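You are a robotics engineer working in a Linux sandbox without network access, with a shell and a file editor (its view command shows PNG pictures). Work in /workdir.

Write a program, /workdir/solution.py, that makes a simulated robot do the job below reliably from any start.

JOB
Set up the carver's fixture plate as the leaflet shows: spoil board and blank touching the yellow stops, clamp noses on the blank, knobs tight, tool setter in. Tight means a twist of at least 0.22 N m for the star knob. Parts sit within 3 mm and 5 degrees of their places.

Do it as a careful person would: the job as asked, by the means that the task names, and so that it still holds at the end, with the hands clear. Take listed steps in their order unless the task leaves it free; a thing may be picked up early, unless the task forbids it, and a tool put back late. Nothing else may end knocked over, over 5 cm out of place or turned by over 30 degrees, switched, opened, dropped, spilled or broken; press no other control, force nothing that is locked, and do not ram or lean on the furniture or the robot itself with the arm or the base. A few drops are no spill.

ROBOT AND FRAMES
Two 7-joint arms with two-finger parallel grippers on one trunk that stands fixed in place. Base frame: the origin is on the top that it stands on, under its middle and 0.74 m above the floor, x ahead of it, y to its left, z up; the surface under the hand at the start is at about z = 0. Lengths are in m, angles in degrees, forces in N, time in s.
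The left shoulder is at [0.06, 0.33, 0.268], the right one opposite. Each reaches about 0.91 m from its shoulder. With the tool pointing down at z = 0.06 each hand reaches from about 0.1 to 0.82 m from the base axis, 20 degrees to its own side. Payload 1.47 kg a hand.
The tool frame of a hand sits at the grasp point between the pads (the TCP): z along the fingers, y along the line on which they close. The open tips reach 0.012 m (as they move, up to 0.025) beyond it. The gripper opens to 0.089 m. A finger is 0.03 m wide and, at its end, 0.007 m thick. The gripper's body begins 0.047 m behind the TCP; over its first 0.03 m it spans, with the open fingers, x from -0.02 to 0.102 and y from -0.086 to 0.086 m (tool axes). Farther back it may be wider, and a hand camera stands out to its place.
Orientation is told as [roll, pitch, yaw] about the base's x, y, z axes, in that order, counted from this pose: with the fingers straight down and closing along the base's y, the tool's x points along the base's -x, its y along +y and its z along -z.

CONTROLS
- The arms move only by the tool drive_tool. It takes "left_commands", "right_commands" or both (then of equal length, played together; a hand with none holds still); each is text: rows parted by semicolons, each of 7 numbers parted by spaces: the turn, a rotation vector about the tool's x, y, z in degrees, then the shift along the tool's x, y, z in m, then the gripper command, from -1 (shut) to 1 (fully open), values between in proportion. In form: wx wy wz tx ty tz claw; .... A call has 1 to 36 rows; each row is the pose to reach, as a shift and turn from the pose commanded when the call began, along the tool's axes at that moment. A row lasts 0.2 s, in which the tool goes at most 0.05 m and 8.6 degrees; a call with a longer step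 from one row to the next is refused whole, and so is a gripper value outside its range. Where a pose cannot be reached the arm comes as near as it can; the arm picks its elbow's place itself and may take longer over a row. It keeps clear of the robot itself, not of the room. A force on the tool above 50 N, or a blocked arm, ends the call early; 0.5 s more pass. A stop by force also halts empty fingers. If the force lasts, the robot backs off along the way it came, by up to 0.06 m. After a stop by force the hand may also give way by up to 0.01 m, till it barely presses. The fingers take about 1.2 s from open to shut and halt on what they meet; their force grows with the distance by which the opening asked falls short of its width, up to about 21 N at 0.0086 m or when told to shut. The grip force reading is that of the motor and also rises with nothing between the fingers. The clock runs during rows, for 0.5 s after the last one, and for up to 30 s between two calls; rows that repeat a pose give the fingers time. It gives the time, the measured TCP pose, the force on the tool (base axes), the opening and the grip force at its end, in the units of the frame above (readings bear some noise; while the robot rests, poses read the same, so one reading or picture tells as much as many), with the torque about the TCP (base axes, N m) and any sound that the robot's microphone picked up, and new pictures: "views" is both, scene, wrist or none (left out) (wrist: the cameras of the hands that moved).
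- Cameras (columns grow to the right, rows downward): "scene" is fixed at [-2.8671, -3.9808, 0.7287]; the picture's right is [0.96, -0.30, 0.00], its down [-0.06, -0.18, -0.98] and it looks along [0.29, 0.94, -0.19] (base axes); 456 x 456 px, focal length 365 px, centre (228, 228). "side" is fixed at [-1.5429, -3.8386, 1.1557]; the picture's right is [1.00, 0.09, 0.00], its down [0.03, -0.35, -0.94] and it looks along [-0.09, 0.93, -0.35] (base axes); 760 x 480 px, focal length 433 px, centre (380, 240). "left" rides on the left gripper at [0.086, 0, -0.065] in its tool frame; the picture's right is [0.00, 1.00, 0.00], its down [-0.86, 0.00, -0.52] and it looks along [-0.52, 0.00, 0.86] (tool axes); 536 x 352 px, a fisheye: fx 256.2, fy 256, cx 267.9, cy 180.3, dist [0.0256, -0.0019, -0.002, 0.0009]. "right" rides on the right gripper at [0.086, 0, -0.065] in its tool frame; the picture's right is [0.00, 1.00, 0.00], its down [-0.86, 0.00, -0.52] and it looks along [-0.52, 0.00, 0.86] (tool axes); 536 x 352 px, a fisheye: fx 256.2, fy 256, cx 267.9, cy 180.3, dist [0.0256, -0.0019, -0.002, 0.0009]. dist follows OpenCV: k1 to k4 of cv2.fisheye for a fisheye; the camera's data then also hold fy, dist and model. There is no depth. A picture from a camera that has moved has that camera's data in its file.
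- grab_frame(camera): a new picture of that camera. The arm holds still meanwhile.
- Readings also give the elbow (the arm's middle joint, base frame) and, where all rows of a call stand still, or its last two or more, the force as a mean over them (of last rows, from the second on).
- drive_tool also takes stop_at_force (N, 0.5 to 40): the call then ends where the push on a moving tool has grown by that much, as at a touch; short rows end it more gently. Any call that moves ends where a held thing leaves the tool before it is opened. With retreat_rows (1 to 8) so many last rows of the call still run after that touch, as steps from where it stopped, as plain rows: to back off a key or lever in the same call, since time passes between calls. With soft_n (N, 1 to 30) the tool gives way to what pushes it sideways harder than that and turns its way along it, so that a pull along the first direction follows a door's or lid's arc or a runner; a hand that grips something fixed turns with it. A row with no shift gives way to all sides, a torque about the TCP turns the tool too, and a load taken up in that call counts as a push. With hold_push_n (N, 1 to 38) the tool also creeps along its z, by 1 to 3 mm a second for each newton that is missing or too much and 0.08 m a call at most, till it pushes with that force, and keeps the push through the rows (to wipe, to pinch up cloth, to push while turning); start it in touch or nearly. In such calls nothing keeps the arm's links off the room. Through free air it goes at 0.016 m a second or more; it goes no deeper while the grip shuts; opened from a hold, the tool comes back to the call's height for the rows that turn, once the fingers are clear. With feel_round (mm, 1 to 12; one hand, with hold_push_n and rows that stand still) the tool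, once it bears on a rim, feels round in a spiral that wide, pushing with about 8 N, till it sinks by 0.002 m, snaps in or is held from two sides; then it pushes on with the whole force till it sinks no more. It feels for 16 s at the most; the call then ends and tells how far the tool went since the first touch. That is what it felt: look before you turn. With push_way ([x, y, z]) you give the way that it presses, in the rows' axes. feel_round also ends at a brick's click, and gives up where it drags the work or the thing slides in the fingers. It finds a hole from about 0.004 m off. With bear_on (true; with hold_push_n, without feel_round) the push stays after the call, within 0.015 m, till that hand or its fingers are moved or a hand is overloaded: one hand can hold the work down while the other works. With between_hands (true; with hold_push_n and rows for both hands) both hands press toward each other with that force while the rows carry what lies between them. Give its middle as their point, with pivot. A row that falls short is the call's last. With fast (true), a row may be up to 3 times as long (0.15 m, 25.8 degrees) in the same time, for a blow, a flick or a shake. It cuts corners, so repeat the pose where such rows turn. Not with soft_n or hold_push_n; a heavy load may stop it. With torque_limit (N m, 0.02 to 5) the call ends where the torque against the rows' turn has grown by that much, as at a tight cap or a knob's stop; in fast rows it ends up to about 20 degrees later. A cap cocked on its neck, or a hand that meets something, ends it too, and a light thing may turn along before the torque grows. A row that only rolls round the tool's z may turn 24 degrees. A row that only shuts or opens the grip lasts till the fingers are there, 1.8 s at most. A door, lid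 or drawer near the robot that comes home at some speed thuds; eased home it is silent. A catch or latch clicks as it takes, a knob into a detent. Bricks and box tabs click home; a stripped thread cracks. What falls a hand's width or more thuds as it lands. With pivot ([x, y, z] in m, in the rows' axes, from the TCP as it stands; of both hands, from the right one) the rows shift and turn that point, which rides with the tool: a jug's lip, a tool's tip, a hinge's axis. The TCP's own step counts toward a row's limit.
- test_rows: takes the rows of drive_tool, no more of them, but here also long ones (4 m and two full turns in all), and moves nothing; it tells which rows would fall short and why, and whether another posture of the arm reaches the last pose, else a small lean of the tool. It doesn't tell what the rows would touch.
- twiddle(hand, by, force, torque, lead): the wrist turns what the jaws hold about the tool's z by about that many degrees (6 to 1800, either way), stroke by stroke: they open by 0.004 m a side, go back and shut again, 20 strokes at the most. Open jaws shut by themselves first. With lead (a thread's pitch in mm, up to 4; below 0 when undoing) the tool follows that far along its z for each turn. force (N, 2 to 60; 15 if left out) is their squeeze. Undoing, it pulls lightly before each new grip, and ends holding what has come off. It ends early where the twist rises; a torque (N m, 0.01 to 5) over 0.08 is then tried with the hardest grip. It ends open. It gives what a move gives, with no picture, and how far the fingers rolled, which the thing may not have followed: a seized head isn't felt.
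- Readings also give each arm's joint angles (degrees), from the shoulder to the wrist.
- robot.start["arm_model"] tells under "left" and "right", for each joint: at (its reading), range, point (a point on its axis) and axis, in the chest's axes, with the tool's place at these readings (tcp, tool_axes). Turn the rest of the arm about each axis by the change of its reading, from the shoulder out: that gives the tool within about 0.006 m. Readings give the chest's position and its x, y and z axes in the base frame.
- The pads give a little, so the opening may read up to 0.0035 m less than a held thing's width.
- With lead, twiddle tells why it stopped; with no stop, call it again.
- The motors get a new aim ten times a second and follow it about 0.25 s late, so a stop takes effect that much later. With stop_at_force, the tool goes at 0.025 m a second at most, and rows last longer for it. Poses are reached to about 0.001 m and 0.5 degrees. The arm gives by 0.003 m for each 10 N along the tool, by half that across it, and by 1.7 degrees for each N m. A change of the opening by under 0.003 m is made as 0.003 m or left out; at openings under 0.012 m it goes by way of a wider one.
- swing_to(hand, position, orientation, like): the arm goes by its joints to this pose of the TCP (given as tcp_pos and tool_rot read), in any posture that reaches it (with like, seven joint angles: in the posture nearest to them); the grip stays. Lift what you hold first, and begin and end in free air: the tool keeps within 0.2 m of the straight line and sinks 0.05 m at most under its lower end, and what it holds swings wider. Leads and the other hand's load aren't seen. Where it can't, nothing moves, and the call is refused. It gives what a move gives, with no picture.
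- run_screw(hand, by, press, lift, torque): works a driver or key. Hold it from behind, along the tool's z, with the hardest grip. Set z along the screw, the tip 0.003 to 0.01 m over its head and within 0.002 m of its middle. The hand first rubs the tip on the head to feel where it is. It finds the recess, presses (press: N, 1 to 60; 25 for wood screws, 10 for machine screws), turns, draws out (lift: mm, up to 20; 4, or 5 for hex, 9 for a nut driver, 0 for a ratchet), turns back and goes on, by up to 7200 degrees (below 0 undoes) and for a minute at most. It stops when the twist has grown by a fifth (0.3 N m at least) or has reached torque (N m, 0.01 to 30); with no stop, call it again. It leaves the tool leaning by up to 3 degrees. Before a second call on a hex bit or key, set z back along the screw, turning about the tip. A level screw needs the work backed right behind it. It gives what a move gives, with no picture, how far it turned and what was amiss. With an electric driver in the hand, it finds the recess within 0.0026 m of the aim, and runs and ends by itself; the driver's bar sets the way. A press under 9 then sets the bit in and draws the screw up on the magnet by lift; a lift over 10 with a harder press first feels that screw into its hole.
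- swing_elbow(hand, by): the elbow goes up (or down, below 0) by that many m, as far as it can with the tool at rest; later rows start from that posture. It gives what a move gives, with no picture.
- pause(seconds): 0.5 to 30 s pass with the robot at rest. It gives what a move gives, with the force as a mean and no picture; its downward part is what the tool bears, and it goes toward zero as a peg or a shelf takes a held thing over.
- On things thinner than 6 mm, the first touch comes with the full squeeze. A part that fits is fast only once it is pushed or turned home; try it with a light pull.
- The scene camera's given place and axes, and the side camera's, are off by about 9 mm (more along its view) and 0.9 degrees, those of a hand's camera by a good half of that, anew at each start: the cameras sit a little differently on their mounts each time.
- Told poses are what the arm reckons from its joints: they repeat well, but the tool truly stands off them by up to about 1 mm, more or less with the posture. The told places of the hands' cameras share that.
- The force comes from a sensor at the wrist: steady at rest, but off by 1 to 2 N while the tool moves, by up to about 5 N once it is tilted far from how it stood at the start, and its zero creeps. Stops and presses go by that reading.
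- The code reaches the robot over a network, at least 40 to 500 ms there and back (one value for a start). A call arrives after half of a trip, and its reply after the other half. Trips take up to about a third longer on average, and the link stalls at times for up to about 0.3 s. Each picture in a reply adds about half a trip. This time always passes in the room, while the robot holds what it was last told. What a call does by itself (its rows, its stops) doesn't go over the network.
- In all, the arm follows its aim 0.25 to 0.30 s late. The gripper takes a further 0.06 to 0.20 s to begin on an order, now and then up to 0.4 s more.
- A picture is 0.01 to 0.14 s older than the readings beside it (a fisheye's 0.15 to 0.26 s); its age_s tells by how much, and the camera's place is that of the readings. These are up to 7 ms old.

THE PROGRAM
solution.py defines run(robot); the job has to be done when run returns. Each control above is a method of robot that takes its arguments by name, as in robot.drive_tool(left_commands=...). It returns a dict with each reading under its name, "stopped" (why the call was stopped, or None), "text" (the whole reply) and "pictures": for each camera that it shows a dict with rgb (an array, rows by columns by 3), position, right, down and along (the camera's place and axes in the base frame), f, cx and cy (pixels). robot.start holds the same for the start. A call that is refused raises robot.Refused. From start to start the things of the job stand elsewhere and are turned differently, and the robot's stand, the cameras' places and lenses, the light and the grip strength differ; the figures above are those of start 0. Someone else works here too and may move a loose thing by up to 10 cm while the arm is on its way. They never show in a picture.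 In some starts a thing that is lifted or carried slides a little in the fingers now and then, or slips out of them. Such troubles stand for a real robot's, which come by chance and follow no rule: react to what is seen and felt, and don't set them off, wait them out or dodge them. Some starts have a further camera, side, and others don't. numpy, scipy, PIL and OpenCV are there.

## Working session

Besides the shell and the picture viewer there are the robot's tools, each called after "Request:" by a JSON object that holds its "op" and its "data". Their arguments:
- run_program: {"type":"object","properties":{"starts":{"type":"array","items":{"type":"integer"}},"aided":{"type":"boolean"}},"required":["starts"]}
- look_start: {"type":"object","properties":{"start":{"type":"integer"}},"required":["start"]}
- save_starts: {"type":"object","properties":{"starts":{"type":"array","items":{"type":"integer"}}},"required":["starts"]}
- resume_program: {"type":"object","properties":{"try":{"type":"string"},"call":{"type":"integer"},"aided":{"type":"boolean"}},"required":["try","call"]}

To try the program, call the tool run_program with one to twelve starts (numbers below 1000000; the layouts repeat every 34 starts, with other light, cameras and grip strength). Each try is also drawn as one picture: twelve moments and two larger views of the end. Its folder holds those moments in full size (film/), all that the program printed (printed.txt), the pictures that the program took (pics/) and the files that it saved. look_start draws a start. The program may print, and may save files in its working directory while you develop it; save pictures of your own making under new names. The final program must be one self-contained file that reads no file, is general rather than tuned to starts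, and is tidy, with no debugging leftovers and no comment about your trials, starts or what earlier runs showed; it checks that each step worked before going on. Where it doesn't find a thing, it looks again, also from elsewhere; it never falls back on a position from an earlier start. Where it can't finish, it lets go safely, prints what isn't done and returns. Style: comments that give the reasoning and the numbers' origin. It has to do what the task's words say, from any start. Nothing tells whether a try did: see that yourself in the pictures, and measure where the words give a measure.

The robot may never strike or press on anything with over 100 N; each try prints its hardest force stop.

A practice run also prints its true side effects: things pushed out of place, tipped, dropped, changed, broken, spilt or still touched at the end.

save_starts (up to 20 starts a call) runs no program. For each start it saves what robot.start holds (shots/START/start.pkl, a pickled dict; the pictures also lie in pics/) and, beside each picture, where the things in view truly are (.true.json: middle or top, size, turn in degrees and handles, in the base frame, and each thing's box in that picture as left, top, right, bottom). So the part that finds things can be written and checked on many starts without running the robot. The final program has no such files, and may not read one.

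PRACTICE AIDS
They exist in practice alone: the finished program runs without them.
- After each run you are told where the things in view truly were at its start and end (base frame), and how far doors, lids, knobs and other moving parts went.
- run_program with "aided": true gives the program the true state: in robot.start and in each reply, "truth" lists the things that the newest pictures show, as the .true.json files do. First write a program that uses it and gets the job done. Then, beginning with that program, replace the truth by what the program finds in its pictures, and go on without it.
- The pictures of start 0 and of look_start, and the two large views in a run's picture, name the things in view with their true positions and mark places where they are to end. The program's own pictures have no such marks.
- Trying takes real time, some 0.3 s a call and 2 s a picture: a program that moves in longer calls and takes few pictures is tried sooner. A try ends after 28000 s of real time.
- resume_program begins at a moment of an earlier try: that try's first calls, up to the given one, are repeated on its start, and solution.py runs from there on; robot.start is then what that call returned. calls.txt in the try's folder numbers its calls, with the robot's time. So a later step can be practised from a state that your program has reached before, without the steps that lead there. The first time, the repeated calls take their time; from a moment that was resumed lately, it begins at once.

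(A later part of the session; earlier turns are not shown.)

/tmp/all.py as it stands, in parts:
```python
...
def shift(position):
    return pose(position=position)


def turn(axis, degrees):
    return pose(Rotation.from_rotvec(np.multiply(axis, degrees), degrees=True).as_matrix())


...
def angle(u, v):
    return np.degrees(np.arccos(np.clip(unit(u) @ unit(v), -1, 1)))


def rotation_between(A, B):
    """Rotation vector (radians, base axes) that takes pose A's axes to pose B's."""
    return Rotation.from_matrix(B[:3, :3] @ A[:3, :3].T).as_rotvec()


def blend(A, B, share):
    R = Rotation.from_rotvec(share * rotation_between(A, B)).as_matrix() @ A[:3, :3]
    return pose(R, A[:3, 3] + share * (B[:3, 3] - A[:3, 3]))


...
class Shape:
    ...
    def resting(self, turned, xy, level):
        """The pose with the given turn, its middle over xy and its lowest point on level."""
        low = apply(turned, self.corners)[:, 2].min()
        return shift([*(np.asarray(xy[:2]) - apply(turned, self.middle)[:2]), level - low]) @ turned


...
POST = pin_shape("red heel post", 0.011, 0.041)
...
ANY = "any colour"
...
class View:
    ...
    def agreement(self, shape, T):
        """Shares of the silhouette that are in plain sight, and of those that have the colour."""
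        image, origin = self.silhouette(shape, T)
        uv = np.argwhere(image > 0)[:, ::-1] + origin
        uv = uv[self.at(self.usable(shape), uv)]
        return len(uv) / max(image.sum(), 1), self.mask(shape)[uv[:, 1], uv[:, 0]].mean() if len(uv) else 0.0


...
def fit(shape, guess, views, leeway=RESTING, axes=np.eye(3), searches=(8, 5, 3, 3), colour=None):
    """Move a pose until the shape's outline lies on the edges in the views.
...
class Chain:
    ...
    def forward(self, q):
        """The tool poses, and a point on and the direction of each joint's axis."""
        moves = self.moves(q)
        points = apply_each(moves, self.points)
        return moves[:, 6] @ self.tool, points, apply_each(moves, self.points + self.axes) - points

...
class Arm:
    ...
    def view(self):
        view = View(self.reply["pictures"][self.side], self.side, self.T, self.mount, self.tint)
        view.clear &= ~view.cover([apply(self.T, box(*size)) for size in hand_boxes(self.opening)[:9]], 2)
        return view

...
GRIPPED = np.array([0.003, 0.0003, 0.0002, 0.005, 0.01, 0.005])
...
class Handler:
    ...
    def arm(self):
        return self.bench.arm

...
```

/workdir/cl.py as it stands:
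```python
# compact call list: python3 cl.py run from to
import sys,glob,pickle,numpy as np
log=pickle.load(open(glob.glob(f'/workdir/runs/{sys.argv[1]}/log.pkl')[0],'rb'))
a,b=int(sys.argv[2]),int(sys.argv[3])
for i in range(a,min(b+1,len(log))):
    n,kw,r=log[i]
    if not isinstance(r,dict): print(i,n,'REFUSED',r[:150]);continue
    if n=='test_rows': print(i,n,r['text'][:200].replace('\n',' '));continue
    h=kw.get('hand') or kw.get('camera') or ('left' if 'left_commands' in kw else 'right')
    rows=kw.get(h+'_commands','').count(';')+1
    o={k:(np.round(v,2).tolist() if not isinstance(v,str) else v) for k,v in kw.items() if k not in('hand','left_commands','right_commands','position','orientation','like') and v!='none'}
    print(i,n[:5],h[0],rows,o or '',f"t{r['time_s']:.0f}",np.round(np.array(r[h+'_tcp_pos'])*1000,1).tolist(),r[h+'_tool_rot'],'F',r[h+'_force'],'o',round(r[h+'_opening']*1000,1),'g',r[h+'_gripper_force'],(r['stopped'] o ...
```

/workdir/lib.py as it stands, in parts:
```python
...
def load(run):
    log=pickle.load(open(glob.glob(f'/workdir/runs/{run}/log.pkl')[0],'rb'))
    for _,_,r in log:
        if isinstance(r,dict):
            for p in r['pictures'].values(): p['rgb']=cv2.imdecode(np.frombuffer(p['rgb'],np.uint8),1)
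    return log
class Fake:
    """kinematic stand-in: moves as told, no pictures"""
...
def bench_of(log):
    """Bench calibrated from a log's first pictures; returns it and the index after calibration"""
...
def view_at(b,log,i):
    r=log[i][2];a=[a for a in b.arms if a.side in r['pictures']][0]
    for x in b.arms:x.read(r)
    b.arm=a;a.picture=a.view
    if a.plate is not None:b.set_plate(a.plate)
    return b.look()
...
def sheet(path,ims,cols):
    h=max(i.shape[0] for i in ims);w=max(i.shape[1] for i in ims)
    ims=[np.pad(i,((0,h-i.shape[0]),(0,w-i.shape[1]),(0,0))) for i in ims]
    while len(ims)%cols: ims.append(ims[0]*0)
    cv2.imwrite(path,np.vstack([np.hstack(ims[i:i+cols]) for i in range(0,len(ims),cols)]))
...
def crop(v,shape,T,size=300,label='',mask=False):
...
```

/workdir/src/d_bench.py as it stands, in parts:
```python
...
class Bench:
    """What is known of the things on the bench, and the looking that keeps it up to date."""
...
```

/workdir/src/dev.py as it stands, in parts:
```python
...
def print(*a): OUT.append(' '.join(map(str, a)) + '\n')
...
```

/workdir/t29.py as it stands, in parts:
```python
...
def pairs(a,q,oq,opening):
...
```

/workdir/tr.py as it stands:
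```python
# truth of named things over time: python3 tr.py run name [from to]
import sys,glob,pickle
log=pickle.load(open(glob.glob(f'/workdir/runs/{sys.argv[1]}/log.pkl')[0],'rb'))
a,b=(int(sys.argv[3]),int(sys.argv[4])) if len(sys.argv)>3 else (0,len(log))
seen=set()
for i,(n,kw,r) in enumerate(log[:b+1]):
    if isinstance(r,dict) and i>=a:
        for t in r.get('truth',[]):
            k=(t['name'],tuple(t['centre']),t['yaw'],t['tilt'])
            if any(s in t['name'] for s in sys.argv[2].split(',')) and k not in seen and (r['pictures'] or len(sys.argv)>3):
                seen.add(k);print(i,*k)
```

```bash
cd /workdir && export OMP_NUM_THREADS=1 && cat > t42.py <<'EOF'
# features of swings: ok / off / refused
from lib import *
from t29 import pairs
rows=[]
for f in sorted(glob.glob('/workdir/runs/01[3-9]*/log.pkl')+glob.glob('/workdir/runs/0[2-9]*/log.pkl')):
    run=f.split('/')[-2];log=pickle.load(open(f,'rb'));st=log[0][2]
    for p in st['pictures'].values(): p['rgb']=cv2.imdecode(np.frombuffer(p['rgb'],np.uint8),1)
    b=Bench(Fake(st));last=st;seen=set()
    for i,(n,kw,r) in enumerate(log):
      if n=='swing_to':
          a=[x for x in b.arms if x.side==kw['hand']][0];q1=np.radians(kw['like']);q0=np.radians(last[a.side+'_joint angles']);key=str(np.round(np.r_[q0,q1],1))
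          if key not in seen:
              seen.add(key);ok=isinstance(r,dict)
              if ok and r['stopped']:last=r;continue
              qs=np.linspace(q0,q1,15);tools=a.chain.forward(qs)[0];path=tools[:,:3,3]
              oq=np.radians(last[a.other.side+'_joint angles']);op=last[a.side+'_opening']
              P=[pairs(a,q,oq,op) for q in qs[::2]]
              miss=abs(np.array(r[a.side+'_joint angles'])-kw['like']) if ok else None
              rows.append(dict(run=run,i=i,side=a.side,miss=miss,q0=q0,q1=q1,got=np.radians(r[a.side+'_joint angles']) if ok else None,hold=last[a.side+'_gripper_force']>10,dq=np.degrees(abs(q1-q0)).max(),
                 stray=norm(path-np.linspace(path[0],path[-1],15),axis=1).max(),sink=path[[0,-1],2].min()-path[:,2].min(),
                 dev=max(np.degrees(norm(rotation_between(T,blend(tools[0],tools[-1],k/14)))) for k,T in enumerate(tools)),
                 tilt=[angle(T[:3,2],-Z) for T in tools],air={k:min(p[k][0] for p in P) for k in P[0]},end={k:P[-1][k][0] for k in P[0]},pos=path[-1]))
      if isinstance(r,dict) and 'time_s' in r and 'left_opening' in r:last=r
pickle.dump(rows,open('/tmp/sw.pkl','wb'))
EOF
python3 t42.py; cat > t43.py <<'EOF'
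import pickle,numpy as np
np.set_printoptions(linewidth=200)
R=pickle.load(open('/tmp/sw.pkl','rb'));D=lambda q:np.degrees(q).round().astype(int).tolist()
bad=[r for r in R if r['miss'] is None or r['miss'].max()>12];good=[r for r in R if r['miss'] is not None and r['miss'].max()<=12]
print(len(good),len(bad))
for r in bad:print(r['run'][:12],r['i'],r['side'][0],'H'*int(r['hold']),'REF' if r['miss'] is None else D(r['got']),D(r['q0']),D(r['q1']),f"str{r['stray']:.2f} snk{r['sink']:.3f} dev{r['dev']:.0f} tilt{r['tilt'][0]:.0f}/{max(r['tilt']):.0f}/{r['tilt'][-1]:.0f}",{k[:4]:round(float(v)*1000) for k,v in r['air'].items() if v<.04})
for k in('dq','stray','sink','dev'):print(k,np.percentile([r[k] for r in good],[50,90,99,100]).round(3))
print('tilt',np.percentile([max(r['tilt']) for r in good],[50,90,99,100]))
for k in good[0]['air']:print(k,np.percentile([r['air'][k] for r in good],[0,1,5]).round(3))
print(np.degrees(np.percentile([r['q1'] for r in good],[0,1,99,100],axis=0)).round())
EOF
python3 t43.py
```

```text
2234 45
013_start13 101 r  [58, 2, 20, 133, -1, 46, 49] [58, 1, 20, 134, -2, 45, 45] [77, 2, 0, 133, 0, 46, 48] str0.00 snk0.000 dev0 tilt1/1/0 {}
013_start13 227 l H [42, -2, 23, 133, 1, 49, -87] [11, 1, -9, 130, 0, 49, -2] [64, -2, 0, 133, 0, 49, -86] str0.06 snk0.000 dev0 tilt0/0/0 {}
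013_start13 277 l  REF [6, -2, 13, 99, -2, 88, 3] [68, 45, 15, 68, -4, 82, 26] str0.10 snk0.000 dev2 tilt5/15/15 {'ocol': 7, 'othe': 9}
013_start13 282 l  REF [61, 38, 26, 69, -16, 77, 29] [68, 45, 14, 67, -4, 82, 26] str0.00 snk0.000 dev0 tilt0/15/15 {'ocol': 5, 'othe': 7}
013_start13 285 l  REF [61, 38, 26, 69, -16, 77, 29] [68, 45, 14, 67, -4, 82, 26] str0.00 snk0.000 dev0 tilt0/15/15 {'ocol': 6, 'othe': 7}
013_start4 70 r  [46, -3, -7, 139, 29, 44, -101] [47, -3, 1, 138, 0, 45, 139] [61, -3, -21, 139, 27, 44, -100] str0.00 snk0.001 dev180 tilt0/20/20 {}
013_start4 90 r  [37, 1, 4, 133, 0, 46, 11] [40, -2, 3, 137, 0, 46, -108] [58, 1, -16, 133, 0, 46, 11] str0.00 snk0.000 dev0 tilt0/0/0 {}
013_start4 120 r  [63, -1, 24, 140, -16, 30, 48] [41, -15, -8, 150, -3, 45, -115] [77, -1, 9, 140, -16, 30, 48] str0.05 snk0.000 dev8 tilt0/15/15 {'othe': 35}
013_start4 123 r  [63, -1, 24, 141, -16, 29, 48] [63, -1, 24, 140, -16, 30, 47] [81, -1, 6, 141, -17, 29, 49] str0.00 snk0.000 dev0 tilt15/15/15 {'othe': 35}
013_start4 130 r H [54, -4, -7, 137, -12, 59, 145] [61, -2, 25, 140, -15, 30, 47] [69, -4, -21, 137, -13, 59, 146] str0.03 snk0.003 dev5 tilt15/15/15 {'othe': 33}
014_start1 556 r  [54, -1, -20, 136, -1, 45, -26] [64, -5, -34, 139, -4, 45, 92] [40, -1, -7, 135, 0, 46, -26] str0.00 snk0.000 dev0 tilt0/0/0 {}
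014_start13 66 r H [40, -2, 10, 134, 1, 49, -101] [34, 15, 3, 112, -1, 53, -100] [52, -2, -2, 133, 0, 49, -100] str0.01 snk0.000 dev0 tilt0/0/0 {}
014_start5 200 l  [14, 1, -21, 122, 0, 57, -11] [28, -8, -8, 144, -2, 44, -9] [0, 1, -7, 121, 0, 57, -11] str0.02 snk0.000 dev0 tilt0/0/0 {}
014_start7 333 r  [41, -1, -20, 135, 0, 45, 79] [78, 6, -33, 128, 4, 46, 86] [24, -1, -2, 136, 0, 45, 79] str0.01 snk0.002 dev1 tilt1/1/0 {}
014_start7 336 r  [41, -1, -20, 135, 0, 45, 80] [41, -1, -20, 135, 0, 45, 79] [25, -1, -3, 136, 0, 45, 79] str0.00 snk0.000 dev0 tilt0/0/0 {}
014_start7 343 r H [57, 1, 2, 132, 0, 47, 29] [40, -2, -19, 135, -1, 47, 80] [81, 1, -22, 132, 0, 47, 29] str0.02 snk0.000 dev0 tilt0/0/0 {}
014_start8 36 l  [-25, -2, 7, 137, 3, 44, 45] [-25, -1, 8, 135, 0, 46, 60] [-9, -2, -9, 137, 2, 44, 45] str0.00 snk0.000 dev0 tilt0/2/2 {}
014_start8 97 l  [40, 1, 1, 134, 0, 46, 41] [43, -2, -1, 136, 0, 45, -78] [27, 1, 14, 134, 0, 46, 41] str0.00 snk0.000 dev0 tilt1/1/0 {}
014_start8 278 l H [-6, -2, -2, 108, 1, 75, 80] [-16, 18, -4, 111, 29, 68, 48] [6, -2, -14, 107, 0, 75, 80] str0.01 snk0.000 dev3 tilt29/29/1 {}
014_start8 297 l H [52, -3, 12, 134, 1, 49, 34] [-5, 10, -8, 119, 2, 51, 95] [69, -3, -4, 134, 0, 49, 35] str0.10 snk0.000 dev0 tilt0/0/0 {}
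014_start8 408 r H [63, 1, -4, 132, 0, 48, -106] [16, -7, -13, 140, -2, 47, -43] [80, 1, -20, 132, 0, 48, -106] str0.05 snk0.000 dev0 tilt0/0/0 {}
014_start8 476 r  [31, -2, 3, 136, 0, 46, -56] [27, -9, 16, 146, -26, 40, 92] [19, -2, 16, 137, 1, 46, -56] str0.00 snk0.001 dev7 tilt20/20/0 {}
014_start9 115 l  [40, -2, 0, 137, 0, 45, 100] [45, -2, -2, 136, 0, 45, -3] [55, -2, -15, 137, -1, 45, 101] str0.00 snk0.000 dev0 tilt0/0/0 {}
014_start9 195 l H [49, 2, 3, 132, 0, 46, -39] [21, -23, 26, 155, 13, 47, 36] [61, 2, -9, 132, 0, 46, -39] str0.02 snk0.000 dev4 tilt0/4/0 {}
015_start7 14 r H [55, -48, -42, 100, -9, 122, -72] [-1, -30, 0, 70, 0, 125, 0] [73, -61, -40, 99, -17, 127, -54] str0.06 snk0.000 dev6 tilt15/22/22 {}
016_start0 291 l H [58, -2, 6, 133, 0, 49, 35] [-4, -10, 4, 141, 1, 48, 114] [70, -2, -6, 133, 0, 49, 35] str0.06 snk0.000 dev0 tilt0/0/0 {}
016_start0 419 r  [0, 0, -17, 134, 0, 46, 115] [64, -16, -10, 151, -5, 45, -122] [-20, 0, 2, 134, 0, 46, 115] str0.07 snk0.000 dev180 tilt1/1/0 {}
016_start0 421 r  [0, 0, -17, 134, 0, 46, 115] [0, 0, -17, 134, 0, 46, 115] [-19, 0, 2, 134, 0, 46, 115] str0.00 snk0.000 dev0 tilt0/0/0 {}
016_start13 58 r H [38, -2, 12, 133, 1, 49, -101] [31, 14, 6, 114, -3, 51, -117] [53, -2, -3, 133, 0, 49, -100] str0.01 snk0.000 dev0 tilt2/2/0 {}
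016_start13 107 r  [17, -3, 27, 138, 2, 45, -107] [56, 1, -15, 133, 0, 46, 11] [4, -4, 40, 138, 3, 45, -108] str0.00 snk0.000 dev1 tilt0/1/0 {}
016_start13 110 r  [34, 1, 44, 134, -2, 44, -89] [17, -3, 27, 138, 2, 45, -107] [67, 1, 11, 134, -1, 44, -89] str0.02 snk0.000 dev0 tilt0/2/2 {}
016_start13 394 l  [26, 2, 20, 87, -1, 91, 46] [10, -5, 2, 51, 0, 134, 13] [44, 2, 1, 87, 0, 91, 46] str0.05 snk0.000 dev0 tilt0/0/0 {}
016_start24 246 l  [-7, 1, -21, 133, 1, 46, 54] [-7, 1, -21, 133, 1, 46, 29] [-33, 1, 5, 133, 0, 46, 55] str0.00 snk0.000 dev0 tilt0/0/0 {}
016_start24 452 r H [39, 0, 23, 133, -1, 46, -117] [39, 1, 23, 133, 0, 47, -119] [54, 0, 8, 133, -1, 46, -117] str0.00 snk0.000 dev0 tilt1/1/1 {}
016_start27 27 l  [33, -3, -6, 118, 0, 65, 81] [47, -9, 10, 139, 2, 50, 134] [19, -3, 8, 118, 0, 65, 80] str0.02 snk0.000 dev0 tilt0/0/0 {}
016_start27 222 l H REF [-97, 34, -110, 162, -5, 82, 140] [-107, -8, -70, 128, -15, 106, 141] str0.03 snk0.000 dev6 tilt60/63/51 {'col': 29}
016_start27 224 l H REF [-80, 17, -103, 129, -4, 102, 122] [-117, -50, -30, 95, -26, 131, 142] str0.10 snk0.000 dev18 tilt51/52/4 {}
016_start27 227 l H REF [-77, 9, -96, 100, 13, 114, 83] [-91, -19, -30, 102, 15, 109, 92] str0.05 snk0.005 dev4 tilt33/35/28 {}
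016_start27 228 l H REF [-77, 9, -96, 100, 13, 114, 83] [-96, -42, -34, 120, -22, 97, 108] str0.05 snk0.030 dev13 tilt33/35/2 {}
016_start27 231 l H REF [-42, 31, -120, 122, 32, 99, 50] [-129, -49, -23, 116, -4, 122, 120] str0.08 snk0.031 dev31 tilt24/52/18 {}
016_start27 233 l H REF [-54, 50, -156, 114, 14, 129, 51] [-79, 1, -62, 110, 19, 124, 84] str0.09 snk0.021 dev14 tilt18/58/57 {}
016_start27 234 l H [107, 55, -167, 121, 14, 112, 136] [-54, 50, -156, 114, 14, 129, 51] [27, 78, -163, 113, 31, 143, 71] str0.09 snk0.000 dev3 tilt18/18/3 {'self': 33}
016_start27 477 l H REF [-1, 1, 0, 108, 1, 71, 89] [108, 20, -121, 141, 10, 48, 69] str0.08 snk0.029 dev10 tilt1/11/10 {}
016_start27 604 r H REF [2, -24, -15, 163, 34, 18, 132] [99, 14, -108, 92, 8, 91, 107] str0.09 snk0.000 dev16 tilt30/30/6 {}
016_start3 306 l H [47, -3, 17, 134, 1, 49, -102] [29, 10, -6, 118, 2, 52, -68] [62, -3, 2, 134, 0, 49, -101] str0.03 snk0.000 dev0 tilt0/1/0 {}
dq [ 63.664 135.27  238.426 291.23 ]
stray [0.018 0.089 0.138 0.15 ]
sink [0.    0.    0.011 0.035]
dev [  1.072  11.164 179.992 179.999]
tilt [ 2.47403008 29.99743946 60.00731392 60.9993033 ]
mast [0.018 0.03  0.055]
head [0.065 0.189 0.247]
ocol [0.01  0.027 0.074]
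other [0.01  0.024 0.035]
col [0.013 0.018 0.051]
self [0.007 0.014 0.033]
[[-147. -105. -167.   32.  -66.   10. -150.]
 [ -77.  -88. -133.   43.  -37.   29. -138.]
 [ 141.   65.   69.  171.   39.  132.  143.]
 [ 163.  109.  160.  175.  144.  142.  149.]]
```

```bash
cd /workdir && cat >> t43.py <<'EOF'
print()
H=[r for r in good if r['hold']];print(len(H))
for key in ('dev','sink'):
  for r in sorted(H,key=lambda r:-r[key])[:14]:print(key,r['run'][:12],r['i'],r['side'][0],D(r['q0']),D(r['q1']),f"str{r['stray']:.2f} snk{r['sink']:.3f} dev{r['dev']:.0f} tilt{r['tilt'][0]:.0f}/{max(r['tilt']):.0f}/{r['tilt'][-1]:.0f}")
for r in sorted(good,key=lambda r:-abs(r['q1']-r['q0'])[2])[:14]:print('q3',r['run'][:12],r['i'],r['side'][0],'H'*int(r['hold']),D(r['q0']),D(r['q1']),f"str{r['stray']:.2f} snk{r['sink']:.3f} dev{r['dev']:.0f} tilt{r['tilt'][0]:.0f}/{max(r['tilt']):.0f}/{r['tilt'][-1]:.0f}")
EOF
python3 t43.py | tail -44
```

```text
474
dev 013_start4 273 r [-11, -14, 16, 148, 5, 46, 35] [39, -13, 10, 147, 3, 45, -132] str0.03 snk0.000 dev180 tilt0/1/1
dev 015_start7 139 r [64, -30, -10, 156, -6, 54, -146] [19, -35, 35, 155, 23, 57, 146] str0.01 snk0.000 dev180 tilt0/1/0
dev 015_start7 7 l [-13, 54, 79, 128, 3, 26, -85] [-2, 32, 72, 123, 2, 34, 108] str0.01 snk0.008 dev180 tilt55/55/33
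dev 014_start1 142 r [-48, -13, 31, 142, 9, 49, 67] [46, -4, -4, 136, 0, 49, -62] str0.05 snk0.000 dev180 tilt0/1/0
dev 015_start7 27 r [-26, 50, 80, 123, -2, 79, -115] [-37, 31, 94, 132, -2, 67, 63] str0.01 snk0.000 dev180 tilt55/55/33
dev 014_start6 159 l [13, -28, -38, 155, -23, 49, 84] [15, -28, 7, 160, 5, 48, -72] str0.03 snk0.000 dev180 tilt0/1/0
dev 016_start0 429 r [1, 0, -18, 134, 0, 46, 115] [42, -32, -1, 163, -1, 49, -138] str0.06 snk0.000 dev180 tilt0/2/0
dev 015_start7 8 l [-2, 32, 72, 123, 2, 34, 108] [3, 58, 69, 102, 3, 51, -93] str0.01 snk0.000 dev180 tilt33/55/55
dev 015_start7 3 l [-52, -17, 26, 121, 8, 74, 152] [-20, 32, 88, 122, -36, 61, 15] str0.12 snk0.026 dev180 tilt0/14/2
dev 014_start1 352 r [9, 10, 23, 122, -4, 49, -150] [-19, -14, 14, 147, 5, 47, -9] str0.03 snk0.000 dev180 tilt0/1/0
dev 016_start27 677 r [-4, -45, -15, 168, -13, 56, 41] [82, -3, -16, 136, -1, 47, -99] str0.10 snk0.000 dev180 tilt0/1/0
dev 016_start27 653 r [-47, -43, 2, 168, 2, 55, 4] [60, -1, -10, 134, 0, 47, -100] str0.12 snk0.000 dev180 tilt0/2/0
dev 015_start7 77 l [118, 20, -53, 112, 19, 57, 147] [45, 13, 27, 115, -7, 53, -97] str0.04 snk0.031 dev179 tilt0/5/0
dev 015_start7 6 l [-18, 18, 92, 139, 19, 20, 114] [-13, 53, 79, 128, 5, 26, -86] str0.02 snk0.000 dev179 tilt33/55/55
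sink 015_start7 4 l [-20, 30, 88, 122, -34, 60, 13] [-22, 66, 79, 142, -66, 10, -19] str0.05 snk0.035 dev5 tilt2/55/55
sink 015_start7 77 l [118, 20, -53, 112, 19, 57, 147] [45, 13, 27, 115, -7, 53, -97] str0.04 snk0.031 dev179 tilt0/5/0
sink 015_start7 9 l [3, 58, 70, 102, 3, 50, -93] [41, 21, 38, 97, -9, 66, -8] str0.05 snk0.026 dev14 tilt55/55/4
sink 015_start7 3 l [-52, -17, 26, 121, 8, 74, 152] [-20, 32, 88, 122, -36, 61, 15] str0.12 snk0.026 dev180 tilt0/14/2
sink 016_start27 607 r [52, 25, -50, 116, -5, 77, 115] [88, 54, -87, 140, -1, 64, 110] str0.04 snk0.024 dev5 tilt38/60/60
sink 015_start7 71 l [66, 12, 4, 113, -1, 54, 116] [120, 21, -55, 112, 20, 57, 146] str0.02 snk0.023 dev3 tilt0/3/0
sink 014_start8 279 l [-6, -2, -2, 108, 1, 75, 80] [50, 56, -57, 90, -7, 84, 118] str0.08 snk0.022 dev18 tilt1/60/60
sink 015_start7 35 l [-11, 10, 38, 96, -1, 102, -58] [-26, 50, 80, 123, -1, 78, -116] str0.07 snk0.015 dev9 tilt26/55/55
sink 016_start27 484 l [62, 40, -60, 117, -18, 75, 127] [35, -45, -14, 140, -10, 85, 44] str0.07 snk0.012 dev25 tilt60/60/1
sink 016_start0 134 l [4, 35, -8, 82, 4, 92, -3] [138, 31, -139, 135, 12, 72, 49] str0.03 snk0.012 dev23 tilt30/33/8
sink 016_start0 344 l [66, 14, 0, 117, 30, 65, 50] [79, 12, -77, 122, 4, 51, 60] str0.10 snk0.011 dev3 tilt30/30/10
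sink 015_start7 28 r [-38, 29, 94, 132, 0, 67, 62] [-80, 52, 104, 157, 1, 63, -108] str0.02 snk0.011 dev15 tilt33/55/55
sink 016_start27 140 r [-70, 22, 64, 111, -11, 61, -92] [-30, 20, 4, 104, 1, 86, 4] str0.03 snk0.010 dev7 tilt10/30/30
sink 016_start0 345 l [76, 11, -75, 122, 2, 51, 61] [98, 60, -80, 137, -4, 24, 92] str0.03 snk0.009 dev6 tilt10/60/60
q3 016_start0 134 l H [4, 35, -8, 82, 4, 92, -3] [138, 31, -139, 135, 12, 72, 49] str0.03 snk0.012 dev23 tilt30/33/8
q3 014_start9 2 r  [-73, 50, 102, 104, -49, 90, -145] [0, -30, 0, 70, 0, 125, 0] str0.13 snk0.023 dev37 tilt0/27/15
q3 016_start9 2 r  [-73, 50, 102, 104, -49, 90, -145] [0, -30, 0, 70, 0, 125, 0] str0.13 snk0.023 dev37 tilt0/27/15
q3 016_start27 589 r  [2, -6, -12, 141, -2, 45, 2] [64, 27, -107, 104, 28, 84, -5] str0.09 snk0.007 dev14 tilt0/12/2
q3 016_start9 88 l H [-30, -37, -4, 162, -3, 54, 85] [-65, 10, 88, 105, -10, 73, 57] str0.09 snk0.000 dev17 tilt0/16/2
q3 014_start13 457 r  [127, -42, -82, 121, -44, 73, -116] [54, -62, 5, 167, 5, 75, 116] str0.10 snk0.000 dev173 tilt0/13/0
q3 014_start13 864 r  [127, -44, -82, 121, -46, 74, -115] [54, -62, 5, 167, 5, 75, 116] str0.10 snk0.000 dev173 tilt0/13/0
q3 016_start27 421 l H [10, 32, -35, 95, 35, 87, 25] [104, 26, -121, 135, 23, 64, 61] str0.01 snk0.003 dev10 tilt30/30/3
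q3 014_start13 461 l  [5, -18, 34, 61, 13, 133, -19] [77, 20, -50, 95, 25, 115, -61] str0.06 snk0.000 dev10 tilt0/44/44
q3 014_start13 348 l  [110, 32, -76, 115, 11, 100, -61] [150, 74, -158, 119, 28, 130, -125] str0.06 snk0.000 dev17 tilt45/45/0
q3 014_start5 93 l H [10, -50, -25, 167, -21, 62, 71] [-27, -27, 56, 145, 27, 54, -21] str0.07 snk0.000 dev9 tilt0/8/0
q3 015_start7 77 l H [118, 20, -53, 112, 19, 57, 147] [45, 13, 27, 115, -7, 53, -97] str0.04 snk0.031 dev179 tilt0/5/0
q3 016_start27 209 l  [-84, -52, -30, 120, -22, 113, 126] [-53, -20, -108, 36, -27, 134, 148] str0.10 snk0.000 dev13 tilt7/15/0
q3 016_start13 390 r  [-77, 73, -155, 160, 16, 92, 49] [-38, 21, -78, 115, 8, 109, 25] str0.11 snk0.013 dev8 tilt8/49/48
```

```bash
cd /workdir && grep -n -B2 -A3 "did not come up" runs/016_start13/dev.txt | grep -v "   check" | cut -c1-200; python3 cl.py 016_start27 580 590 | cut -c1-250; grep -v "   check" runs/016_start24/dev.txt | grep -B2 -A2 "no room\|does not sit" | cut -c1-200; grep -v "   check" runs/016_start0/dev.txt | grep -B3 -A3 "no hand\|did not close" | cut -c1-200
```

```text
31-[200] grip blank right tilt 0 open 0.0559 at [0.349 0.218 0.008] fit [0.89 0.1  0.12] 0.2867 0.2527 0.9920142 q [63, 46, 0, 83, 0, 50, -26]
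32:blank: it did not come up with the hand.
33-[220] grip blank left tilt 1 open 0.0559 at [0.342 0.217 0.008] fit [0.48  0.297 0.11 ] 0.1182 0.0949 0.9966414 q [17, -3, 10, 161, 0, 22, 115]
34-[224] in hand [-0.468  0.107  0.264] -0.1958 0.0249 0.023 
35-[224] plate [-0.13   0.147  0.105]
--
68-[343] grip strap clamp right tilt 0 open 0.0241 at [ 0.32  -0.387  0.004] fit [0.563 0.149 0.007] 0.023 0.0238 0.9399194 q [-8, -10, 0, 168, 0, 21, -63]
69:strap clamp: it did not come up with the hand.
70-[355] grip strap clamp right tilt 0 open 0.0241 at [ 0.329 -0.36   0.005] fit [0.42  0.115 0.036] 0.0159 0.0161 0.94569474 q [21, -9, -27, 167, -12, 21, -48]
71-[359] in hand [-0.299  0.123  0.434] 0.1225 0.0542 0.0527 
72-[359] plate [ 0.331  0.254 -0.16 ]
580 drive r 20 {'stop_at_force': 8} t1316 [450.0, -395.1, 35.4] [0.0, 0.2, 170.8] F [-0.5, 0.1, 0.8] o 39.5 g 0.0  
581 drive r 5 {'stop_at_force': 8} t1318 [450.1, -396.5, 27.6] [0.0, 0.2, 170.2] F [-0.7, 0.5, 0.9] o 39.5 g 0.0  
582 drive r 2  t1320 [451.0, -396.3, 27.5] [0.0, 0.2, 170.3] F [-0.2, 0.3, 0.8] o 23.9 g 27.8  
583 drive r 2 {'views': 'wrist'} t1321 [451.0, -396.3, 27.5] [0.0, 0.2, 170.3] F [-0.4, 0.1, 1.1] o 23.9 g 27.2  
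584 drive r 3  t1323 [450.8, -396.3, 41.7] [0.0, 0.2, 170.2] F [-0.4, 0.1, 0.4] o 23.9 g 28.2  
585 drive r 4  t1324 [450.0, -396.8, 132.2] [0.1, 0.3, 170.3] F [-0.4, 0.4, 0.7] o 0.0 g 22.9 stopped in row 4 (right hand): the held thing left the tool; the commanded pose is now the 
586 drive r 2  t1327 [450.1, -396.9, 132.3] [0.0, 0.2, 170.3] F [-0.3, 0.1, 0.8] o 39.9 g 0.1  
587 drive r 2 {'views': 'wrist'} t1328 [450.1, -396.9, 132.3] [0.0, 0.2, 170.3] F [-0.1, 0.3, 0.7] o 39.9 g 0.2  
588 drive r 2  t1333 [450.1, -396.9, 132.3] [0.0, 0.2, 170.3] F [-0.5, 0.3, 0.7] o 25.8 g 0.1  
589 swing r 1  t1337 [477.9, -531.5, 328.2] [-1.4, 1.1, 137.4] F [-0.5, 0.1, 0.9] o 25.8 g 0.0  
590 swing r 1  t1339 [518.3, -317.5, 168.3] [-30.8, 19.6, 166.6] F [-0.5, 0.3, 1.1] o 25.8 g 0.1  
[141] lay by -0.3354 [0.176 0.35  0.005]
[152] grip spoil board left tilt 0 open 0.056 at [0.219 0.539 0.005] fit [0.156 0.286 0.14 ] 0.0723 0.0765 0.9982299 q [-54, -11, -4, 171, -4, 20, -84]
spoil board: there is no room to set it down as it is held.
[156] in hand [-0.49 -0.02  3.89] -3.2 0.5587 0.0455 SLID
[159] in hand [0.044 0.054 0.181] -0.1096 0.0454 0.0419 
--
[303] lay by -0.4267 [0.479 0.22  0.011]
[316] grip red heel post left tilt 60 open 0.0216 at [ 0.48  -0.302  0.011] fit [-0.372 -0.061 -0.026] 0.3719 0.144 0.9253872 q [91, 72, -39, 68, -37, 38, 109]
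red heel post: it does not sit in the fingers as planned.
[328] grip red heel post left tilt 60 open 0.0216 at [ 0.48  -0.302  0.01 ] fit [ 0.064 -0.064 -0.   ] 0.3857 0.0955 0.91813445 q [82, 67, -23, 66, -56, 46, 116]
red heel post: it does not sit in the fingers as planned.
[343] grip red heel post right tilt 0 open 0.0407 at [ 0.48  -0.302  0.01 ] fit [ 0.279  0.143 -0.063] 0.1226 0.4918 0.93654484 q [5, 13, -2, 139, 0, 28, -86]
[347] in hand [-0.006  0.202  0.049] -1.76 0.0976 0.1033 
[73] in hand [-1.12  0.16  1.13] -1.25 0.0964 0.0532 
[73] plate [ 0.372 -0.321 -0.212]
[76] insert [0. 0. 0.] [ 0.205 -0.309  0.102] [-0.1 -0.6  0.8]
yellow stop: the fingers did not close on it.
[110] grip yellow stop left tilt 0 open 0.016 at [0.572 0.288 0.008] fit [-0.199  0.183  0.135] 0.2023 0.2075 0.6871538 q [3, 27, 3, 117, -3, 36, -48]
[114] in hand [-0.46  0.17  0.9 ] 0.71 0.0973 0.0917 
[117] lay by 0.1994 [0.572 0.288 0.008]
--
[292] in hand [-0.65  0.16  0.88] 1.13 0.0605 0.033 
[292] plate [ 0.78  0.74 -0.16]
[295] insert [0. 0. 0.] [ 0.037 -0.272  0.467] [ 0.6 -0.2  0.3]
red heel post: no hand can get at it.
red heel post: no hand can get at it.
[318] grip red heel post left tilt 0 open 0.0215 at [ 0.186 -0.002  0.011] fit [-0.251  0.109  0.019] 0.2262 0.2298 0.9550874 q [74, 3, -3, 153, 0, 23, 72]
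[324] in hand [-0.65  0.02  0.74] -0.1356 0.1095 0.0884 
[327] lay by -0.5855 [ 0.186 -0.003  0.011]
```

```bash
cd /workdir && cat t27.py | head -30; cat pv.py; python3 pv.py 016_start24 316 328; python3 tr.py 016_start24 post 303 345
```

```text
from lib import *
SH={s.name:s for s in SHAPES}
def mk(c,sh):
    p={**c['pic'],'rgb':cv2.imdecode(np.frombuffer(c['pic']['rgb'],np.uint8),1)}
    v=View(p,c['side'],c['tool'],c['mount'],c['tint'])
    v.clear&=~v.cover([apply(v.tool,box(*s)) for s in hand_boxes(sh.pinches[0][1]-.001)[:9]],2)
    return v
def ih(sh,v,held,lee,se=(6,4,3,3)):
    T,m=fit(sh,v.tool@held,[v],lee,v.tool[:3,:3],se,ANY);return inv(v.tool)@T,m
def cases(pat='*'):
    return [c for f in sorted(glob.glob(f'cases/{pat}.pkl')) for c in pickle.load(open(f,'rb'))]
if __name__=='__main__':
    for c in sorted(cases(),key=lambda c:c['shape']):
        sh=SH[c['shape']];v=mk(c['views'][0],sh);E=c['expected']
        H,m=ih(sh,v,E,GRIPPED);B=blend(E,H,.5)
        out=f"{c['run'][2:]:10s}{c['views'][0]['i']:4d} {sh.name[-5:]} {v.side[0]} tilt{angle(E[:3,2],-Z):3.0f} x{(H-E)[0,3]*1e3:5.1f} m{m:.2f} c{v.agreement(sh,v.tool@H)[1]:.2f}"
        for w in c['views'][1:2]:
            v=mk(w,sh)
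            for d in ((0,0,0),(0,0,-.003),(.003,0,0)):
                B2=shift(d)@B
                m0=ih(sh,v,B2,FIRM,(3,3))[1];N,m=ih(sh,v,B2,SLIDING,(12,8,5,3,3));out+=f" | {m0:.2f}>{m:.2f}{'*' if m<m0-.12 else ' '} {(N-B)[0,3]*1e3:4.1f} {(N-B)[2,3]*1e3:4.1f} {np.degrees(rotation_between(B,N))[1]:4.1f}"
        print(out)
# python3 pv.py run i j k ... -> v/p.png of wrist pictures at or before those calls (rotated 180)
from lib import *
log=load(sys.argv[1]);ims=[]
for i in map(int,sys.argv[2:]):
    while not (isinstance(log[i][2],dict) and log[i][2]['pictures']):i-=1
    p=next(iter(log[i][2]['pictures'].values()));im=np.ascontiguousarray(p['rgb'][::-1,::-1,::-1])
    cv2.putText(im,str(i),(4,16),0,.6,(0,255,255),2);ims.append(im)
sheet('v/p.png',ims,min(3,len(ims)) if len(ims)!=4 else 2)
303 red heel post (0.245, 0.146, 0.026) 82.0 0
303 red heel post (0.421, 0.098, 0.026) 21.0 0
303 red heel post (0.48, -0.302, 0.011) -90.0 90
327 red heel post (0.48, -0.301, 0.011) -90.0 90
342 red heel post (0.481, -0.301, 0.011) -91.0 90
344 red heel post (0.481, -0.302, 0.025) -91.0 90
345 red heel post (0.481, -0.302, 0.117) -91.0 90
```

View /workdir/v/p.png

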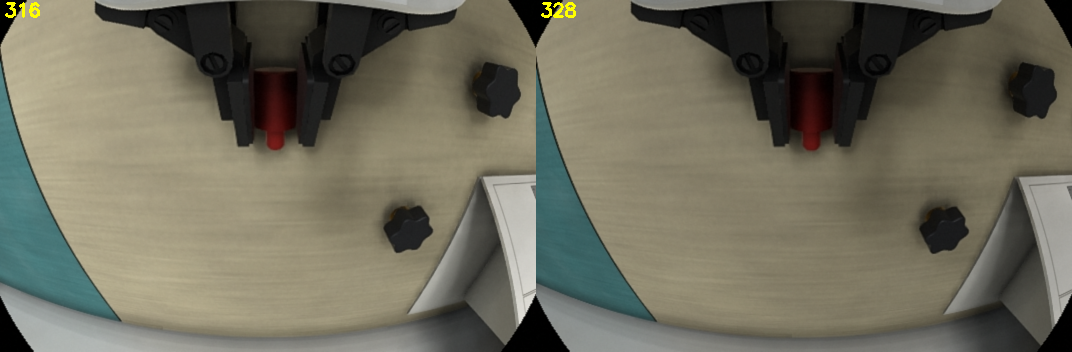

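```bash
cd /workdir && export OMP_NUM_THREADS=1 && cat > t44.py <<'EOF'
from lib import *
log=load('016_start24');b,_=bench_of(log)
ims=[]
for i in (316,328):
    v=view_at(b,log,i);v=b.arm.view()
    for sgn in (1,-1):
        T=POST.resting(turn(Z,90*sgn)@turn(Y,90),(0.4803,-0.3015),0)
        if T[:3,2]@v.tool[:3,2]>0:continue
        E=inv(v.tool)@T;E[1,3]=0
        for x in (0,-.012,-.006,.006,.012):
            T2,m=fit(POST,v.tool@shift(x*X)@E,[v],GRIPPED,v.tool[:3,:3],(6,4,3,3),ANY)
            print(i,x,((inv(v.tool)@T2-E)[:3,3]*1000).round(1),round(m,2),v.agreement(POST,T2))
            ims.append(crop(v,POST,T2,250,f'{x} {m:.2f}'))
sheet('v/p.png',ims,5)
EOF
python3 t44.py
```

```text
316 0 [ 1.1 -0.   0. ] 0.96 (np.float32(0.46229094), np.float32(0.23822525))
316 -0.012 [-11.2  -0.    0. ] 0.9 (np.float32(0.3144183), np.float32(0.3632236))
316 -0.006 [-7.2 -0.  -0. ] 0.88 (np.float32(0.36164382), np.float32(0.3001894))
316 0.006 [ 6.6 -0.1  0. ] 0.89 (np.float32(0.54155415), np.float32(0.19283156))
316 0.012 [10.4 -0.  -0. ] 0.89 (np.float32(0.5932932), np.float32(0.14806591))
328 0 [-0.9 -0.  -0. ] 0.95 (np.float32(0.43754002), np.float32(0.2510981))
328 -0.012 [-10.8  -0.    0. ] 0.89 (np.float32(0.3197039), np.float32(0.35170892))
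328 -0.006 [-5.4 -0.1  0. ] 0.86 (np.float32(0.3961449), np.float32(0.2793624))
328 0.006 [ 6.8 -0.   0. ] 0.87 (np.float32(0.54607207), np.float32(0.19312271))
328 0.012 [11.4 -0.1  0. ] 0.91 (np.float32(0.61027956), np.float32(0.13030262))
```

View /workdir/v/p.png

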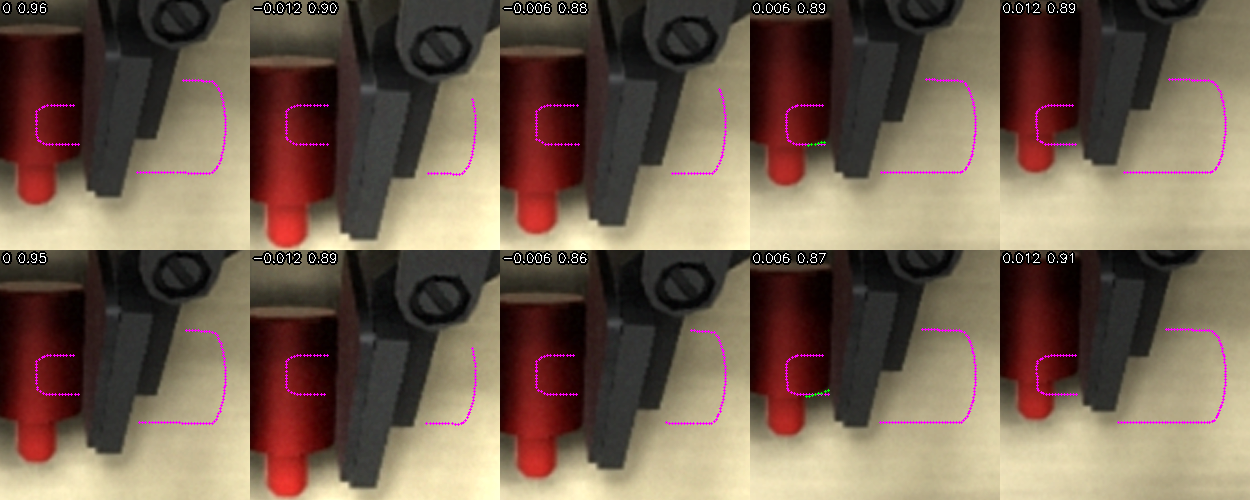

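```bash
cd /workdir && export OMP_NUM_THREADS=1 && sed -i 's/turn(Z,90\*sgn)@turn(Y,90)/turn(Z,90+90*sgn)@turn(Y,90)/' t44.py && python3 t44.py
```

```text
316 0 [-0.4 -0.1 -0. ] 0.34 (np.float32(0.83396345), np.float32(0.9193089))
316 -0.012 [-7.9 -0.  -0. ] 0.44 (np.float32(0.83718556), np.float32(0.82979274))
316 -0.006 [-0.7 -0.1 -0. ] 0.11 (np.float32(0.83386075), np.float32(0.9221977))
316 0.006 [ 3.  -0.1 -0. ] 0.53 (np.float32(0.82855415), np.float32(0.88667625))
316 0.012 [13. -0.  0.] 0.82 (np.float32(0.82041484), np.float32(0.6733956))
328 0 [-0.1 -0.1 -0. ] 0.19 (np.float32(0.82846487), np.float32(0.91744566))
328 -0.012 [-9.4 -0.1  0. ] 0.57 (np.float32(0.83821), np.float32(0.7990852))
328 -0.006 [-0.3 -0.1 -0. ] 0.09 (np.float32(0.82907844), np.float32(0.917955))
328 0.006 [ 3.5 -0.1 -0. ] 0.44 (np.float32(0.826555), np.float32(0.8842979))
328 0.012 [12.6  0.  -0. ] 0.8 (np.float32(0.81877375), np.float32(0.6913016))
```

View /workdir/v/p.png

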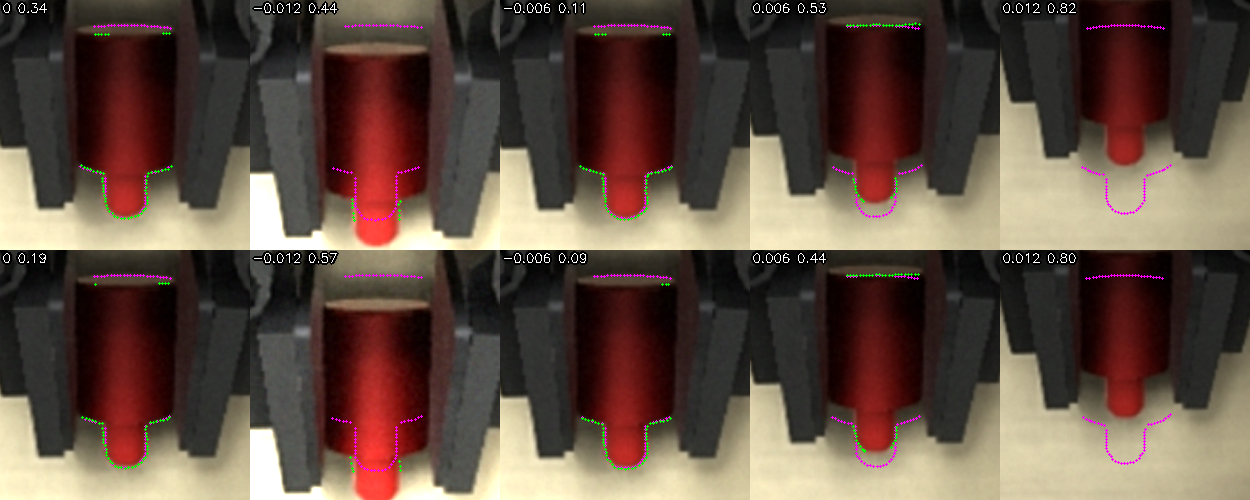

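```bash
cd /workdir && grep -B12 -A10 "not in its place" runs/016_start3/dev.txt | cut -c1-200; python3 tr.py 016_start3 blank,spoil,stop 150 300 | tail -50
```

```text
[200] board [ 0.67  1.15 -1.21]
[209] push [1. 0. 0.] -1.85 7.91
[215] push [0. 1. 0.] -2.17 7.4
[221] push [1. 0. 0.] -2.26 7.91
[223]    check blank seen 1.00 col 0.94 misfit 0.30 gain 0.32 off 2.4 turned 1.0 
[233] grip red heel post right tilt 0 open 0.0219 at [ 0.54  -0.502  0.02 ] fit [-0.373  0.211  0.077] 0.0906 0.0874 0.90815336 q [-25, 23, 5, 119, -3, 37, 33]
[238] in hand [-1.02  0.01  0.6 ] -0.85 0.1519 0.1348 
[238] plate [ 0.074 -0.623 -0.029]
[241] insert [0. 0. 0.] [0.547 0.18  0.036] [-0.1  0.2  0.3]
[245]    check yellow stop seen 0.40 col 0.37 misfit 0.14 gain 0.12 off 1.4 turned 3.5 
[245]    check blank seen 0.68 col 0.92 misfit 0.21 gain 0.41 off 3.3 turned 1.0 ASTRAY
[247]    check blank seen 0.91 col 0.96 misfit 0.18 gain 0.23 off 2.8 turned 0.9 ASTRAY
The blank is not in its place.
[249]    check red heel post seen 0.41 col 0.85 misfit 0.02 gain 0.20 off 1.4 turned 1.3 
[256] push [1. 0. 0.] -2.06 6.54
[262] push [0. 1. 0.] -2.07 9.08
[268] push [1. 0. 0.] -2.05 6.54
[270]    check blank seen 1.00 col 0.95 misfit 0.31 gain 0.03 off 1.9 turned 0.3 
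[281] grip red heel post left tilt 0 open 0.0216 at [0.523 0.398 0.02 ] fit [-0.24   0.111  0.067] 0.0816 0.0808 0.9127517 q [-4, 17, -4, 129, 3, 34, -26]
[285] in hand [-0.73  0.05  0.75] 0.3967 0.0382 0.0288 
[285] plate [ 0.102 -0.102 -0.088]
[288] insert [0. 0. 0.] [-0.25  0.08 11.05] [-0.3  0.   0. ]
[290] insert [1.2 0.  0. ] [-0.35  0.28  3.55] [-0.3  0.  -0.5]
150 yellow stop (0.333, 0.096, 0.023) 145.0 0
150 yellow stop (0.37, 0.048, 0.023) 9.0 0
150 spoil board (0.258, 0.257, 0.005) -89.0 0
150 thick carving blank (0.341, 0.313, 0.009) -90.0 0
153 spoil board (0.257, 0.257, 0.005) -89.0 0
155 spoil board (0.257, 0.257, 0.02) -89.0 0
156 spoil board (0.257, 0.257, 0.11) -89.0 0
157 spoil board (0.331, -0.003, 0.111) -90.0 0
158 spoil board (0.331, -0.003, 0.11) -90.0 0
160 spoil board (0.33, -0.004, 0.029) -89.0 0
161 spoil board (0.331, -0.004, 0.023) -90.0 0
168 yellow stop (0.37, -0.052, 0.023) 2.0 0
168 yellow stop (0.37, 0.048, 0.023) 10.0 1
168 spoil board (0.334, -0.004, 0.023) -90.0 0
169 yellow stop (0.37, 0.048, 0.023) 11.0 0
174 yellow stop (0.333, 0.097, 0.023) 146.0 1
174 yellow stop (0.37, 0.048, 0.023) 10.0 0
174 spoil board (0.333, -0.001, 0.023) -90.0 0
180 yellow stop (0.37, -0.052, 0.023) 3.0 0
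180 yellow stop (0.333, 0.097, 0.023) 146.0 0
180 spoil board (0.334, -0.001, 0.023) -90.0 0
192 thick carving blank (0.34, 0.313, 0.009) -90.0 0
194 thick carving blank (0.341, 0.313, 0.024) -90.0 0
195 thick carving blank (0.341, 0.313, 0.115) -90.0 0
196 thick carving blank (0.331, -0.005, 0.116) 90.0 0
197 thick carving blank (0.331, -0.004, 0.115) 90.0 0
199 thick carving blank (0.33, -0.006, 0.043) 90.0 1
200 thick carving blank (0.332, -0.004, 0.037) 90.0 0
201 thick carving blank (0.331, -0.004, 0.037) 90.0 0
207 yellow stop (0.37, -0.052, 0.023) 6.0 1
207 yellow stop (0.37, 0.048, 0.023) 13.0 1
207 spoil board (0.334, -0.002, 0.023) -90.0 0
207 thick carving blank (0.334, -0.005, 0.037) 90.0 0
213 yellow stop (0.37, -0.052, 0.023) 11.0 0
213 yellow stop (0.333, 0.097, 0.023) 145.0 1
213 yellow stop (0.37, 0.048, 0.023) 12.0 0
213 spoil board (0.331, -0.001, 0.023) -91.0 0
213 thick carving blank (0.328, 0.0, 0.037) 88.0 0
214 yellow stop (0.333, 0.097, 0.023) 145.0 2
219 yellow stop (0.37, -0.052, 0.023) 11.0 1
219 yellow stop (0.371, 0.047, 0.024) 12.0 8
219 spoil board (0.334, -0.003, 0.023) -90.0 0
219 thick carving blank (0.334, -0.004, 0.037) 89.0 0
220 yellow stop (0.37, 0.047, 0.024) 12.0 8
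260 thick carving blank (0.333, -0.001, 0.037) 90.0 0
261 yellow stop (0.333, 0.097, 0.023) 147.0 1
266 yellow stop (0.37, -0.052, 0.023) 12.0 1
266 yellow stop (0.333, 0.097, 0.023) 147.0 0
266 yellow stop (0.37, 0.048, 0.023) 11.0 3
266 thick carving blank (0.334, -0.001, 0.037) 90.0 0
```

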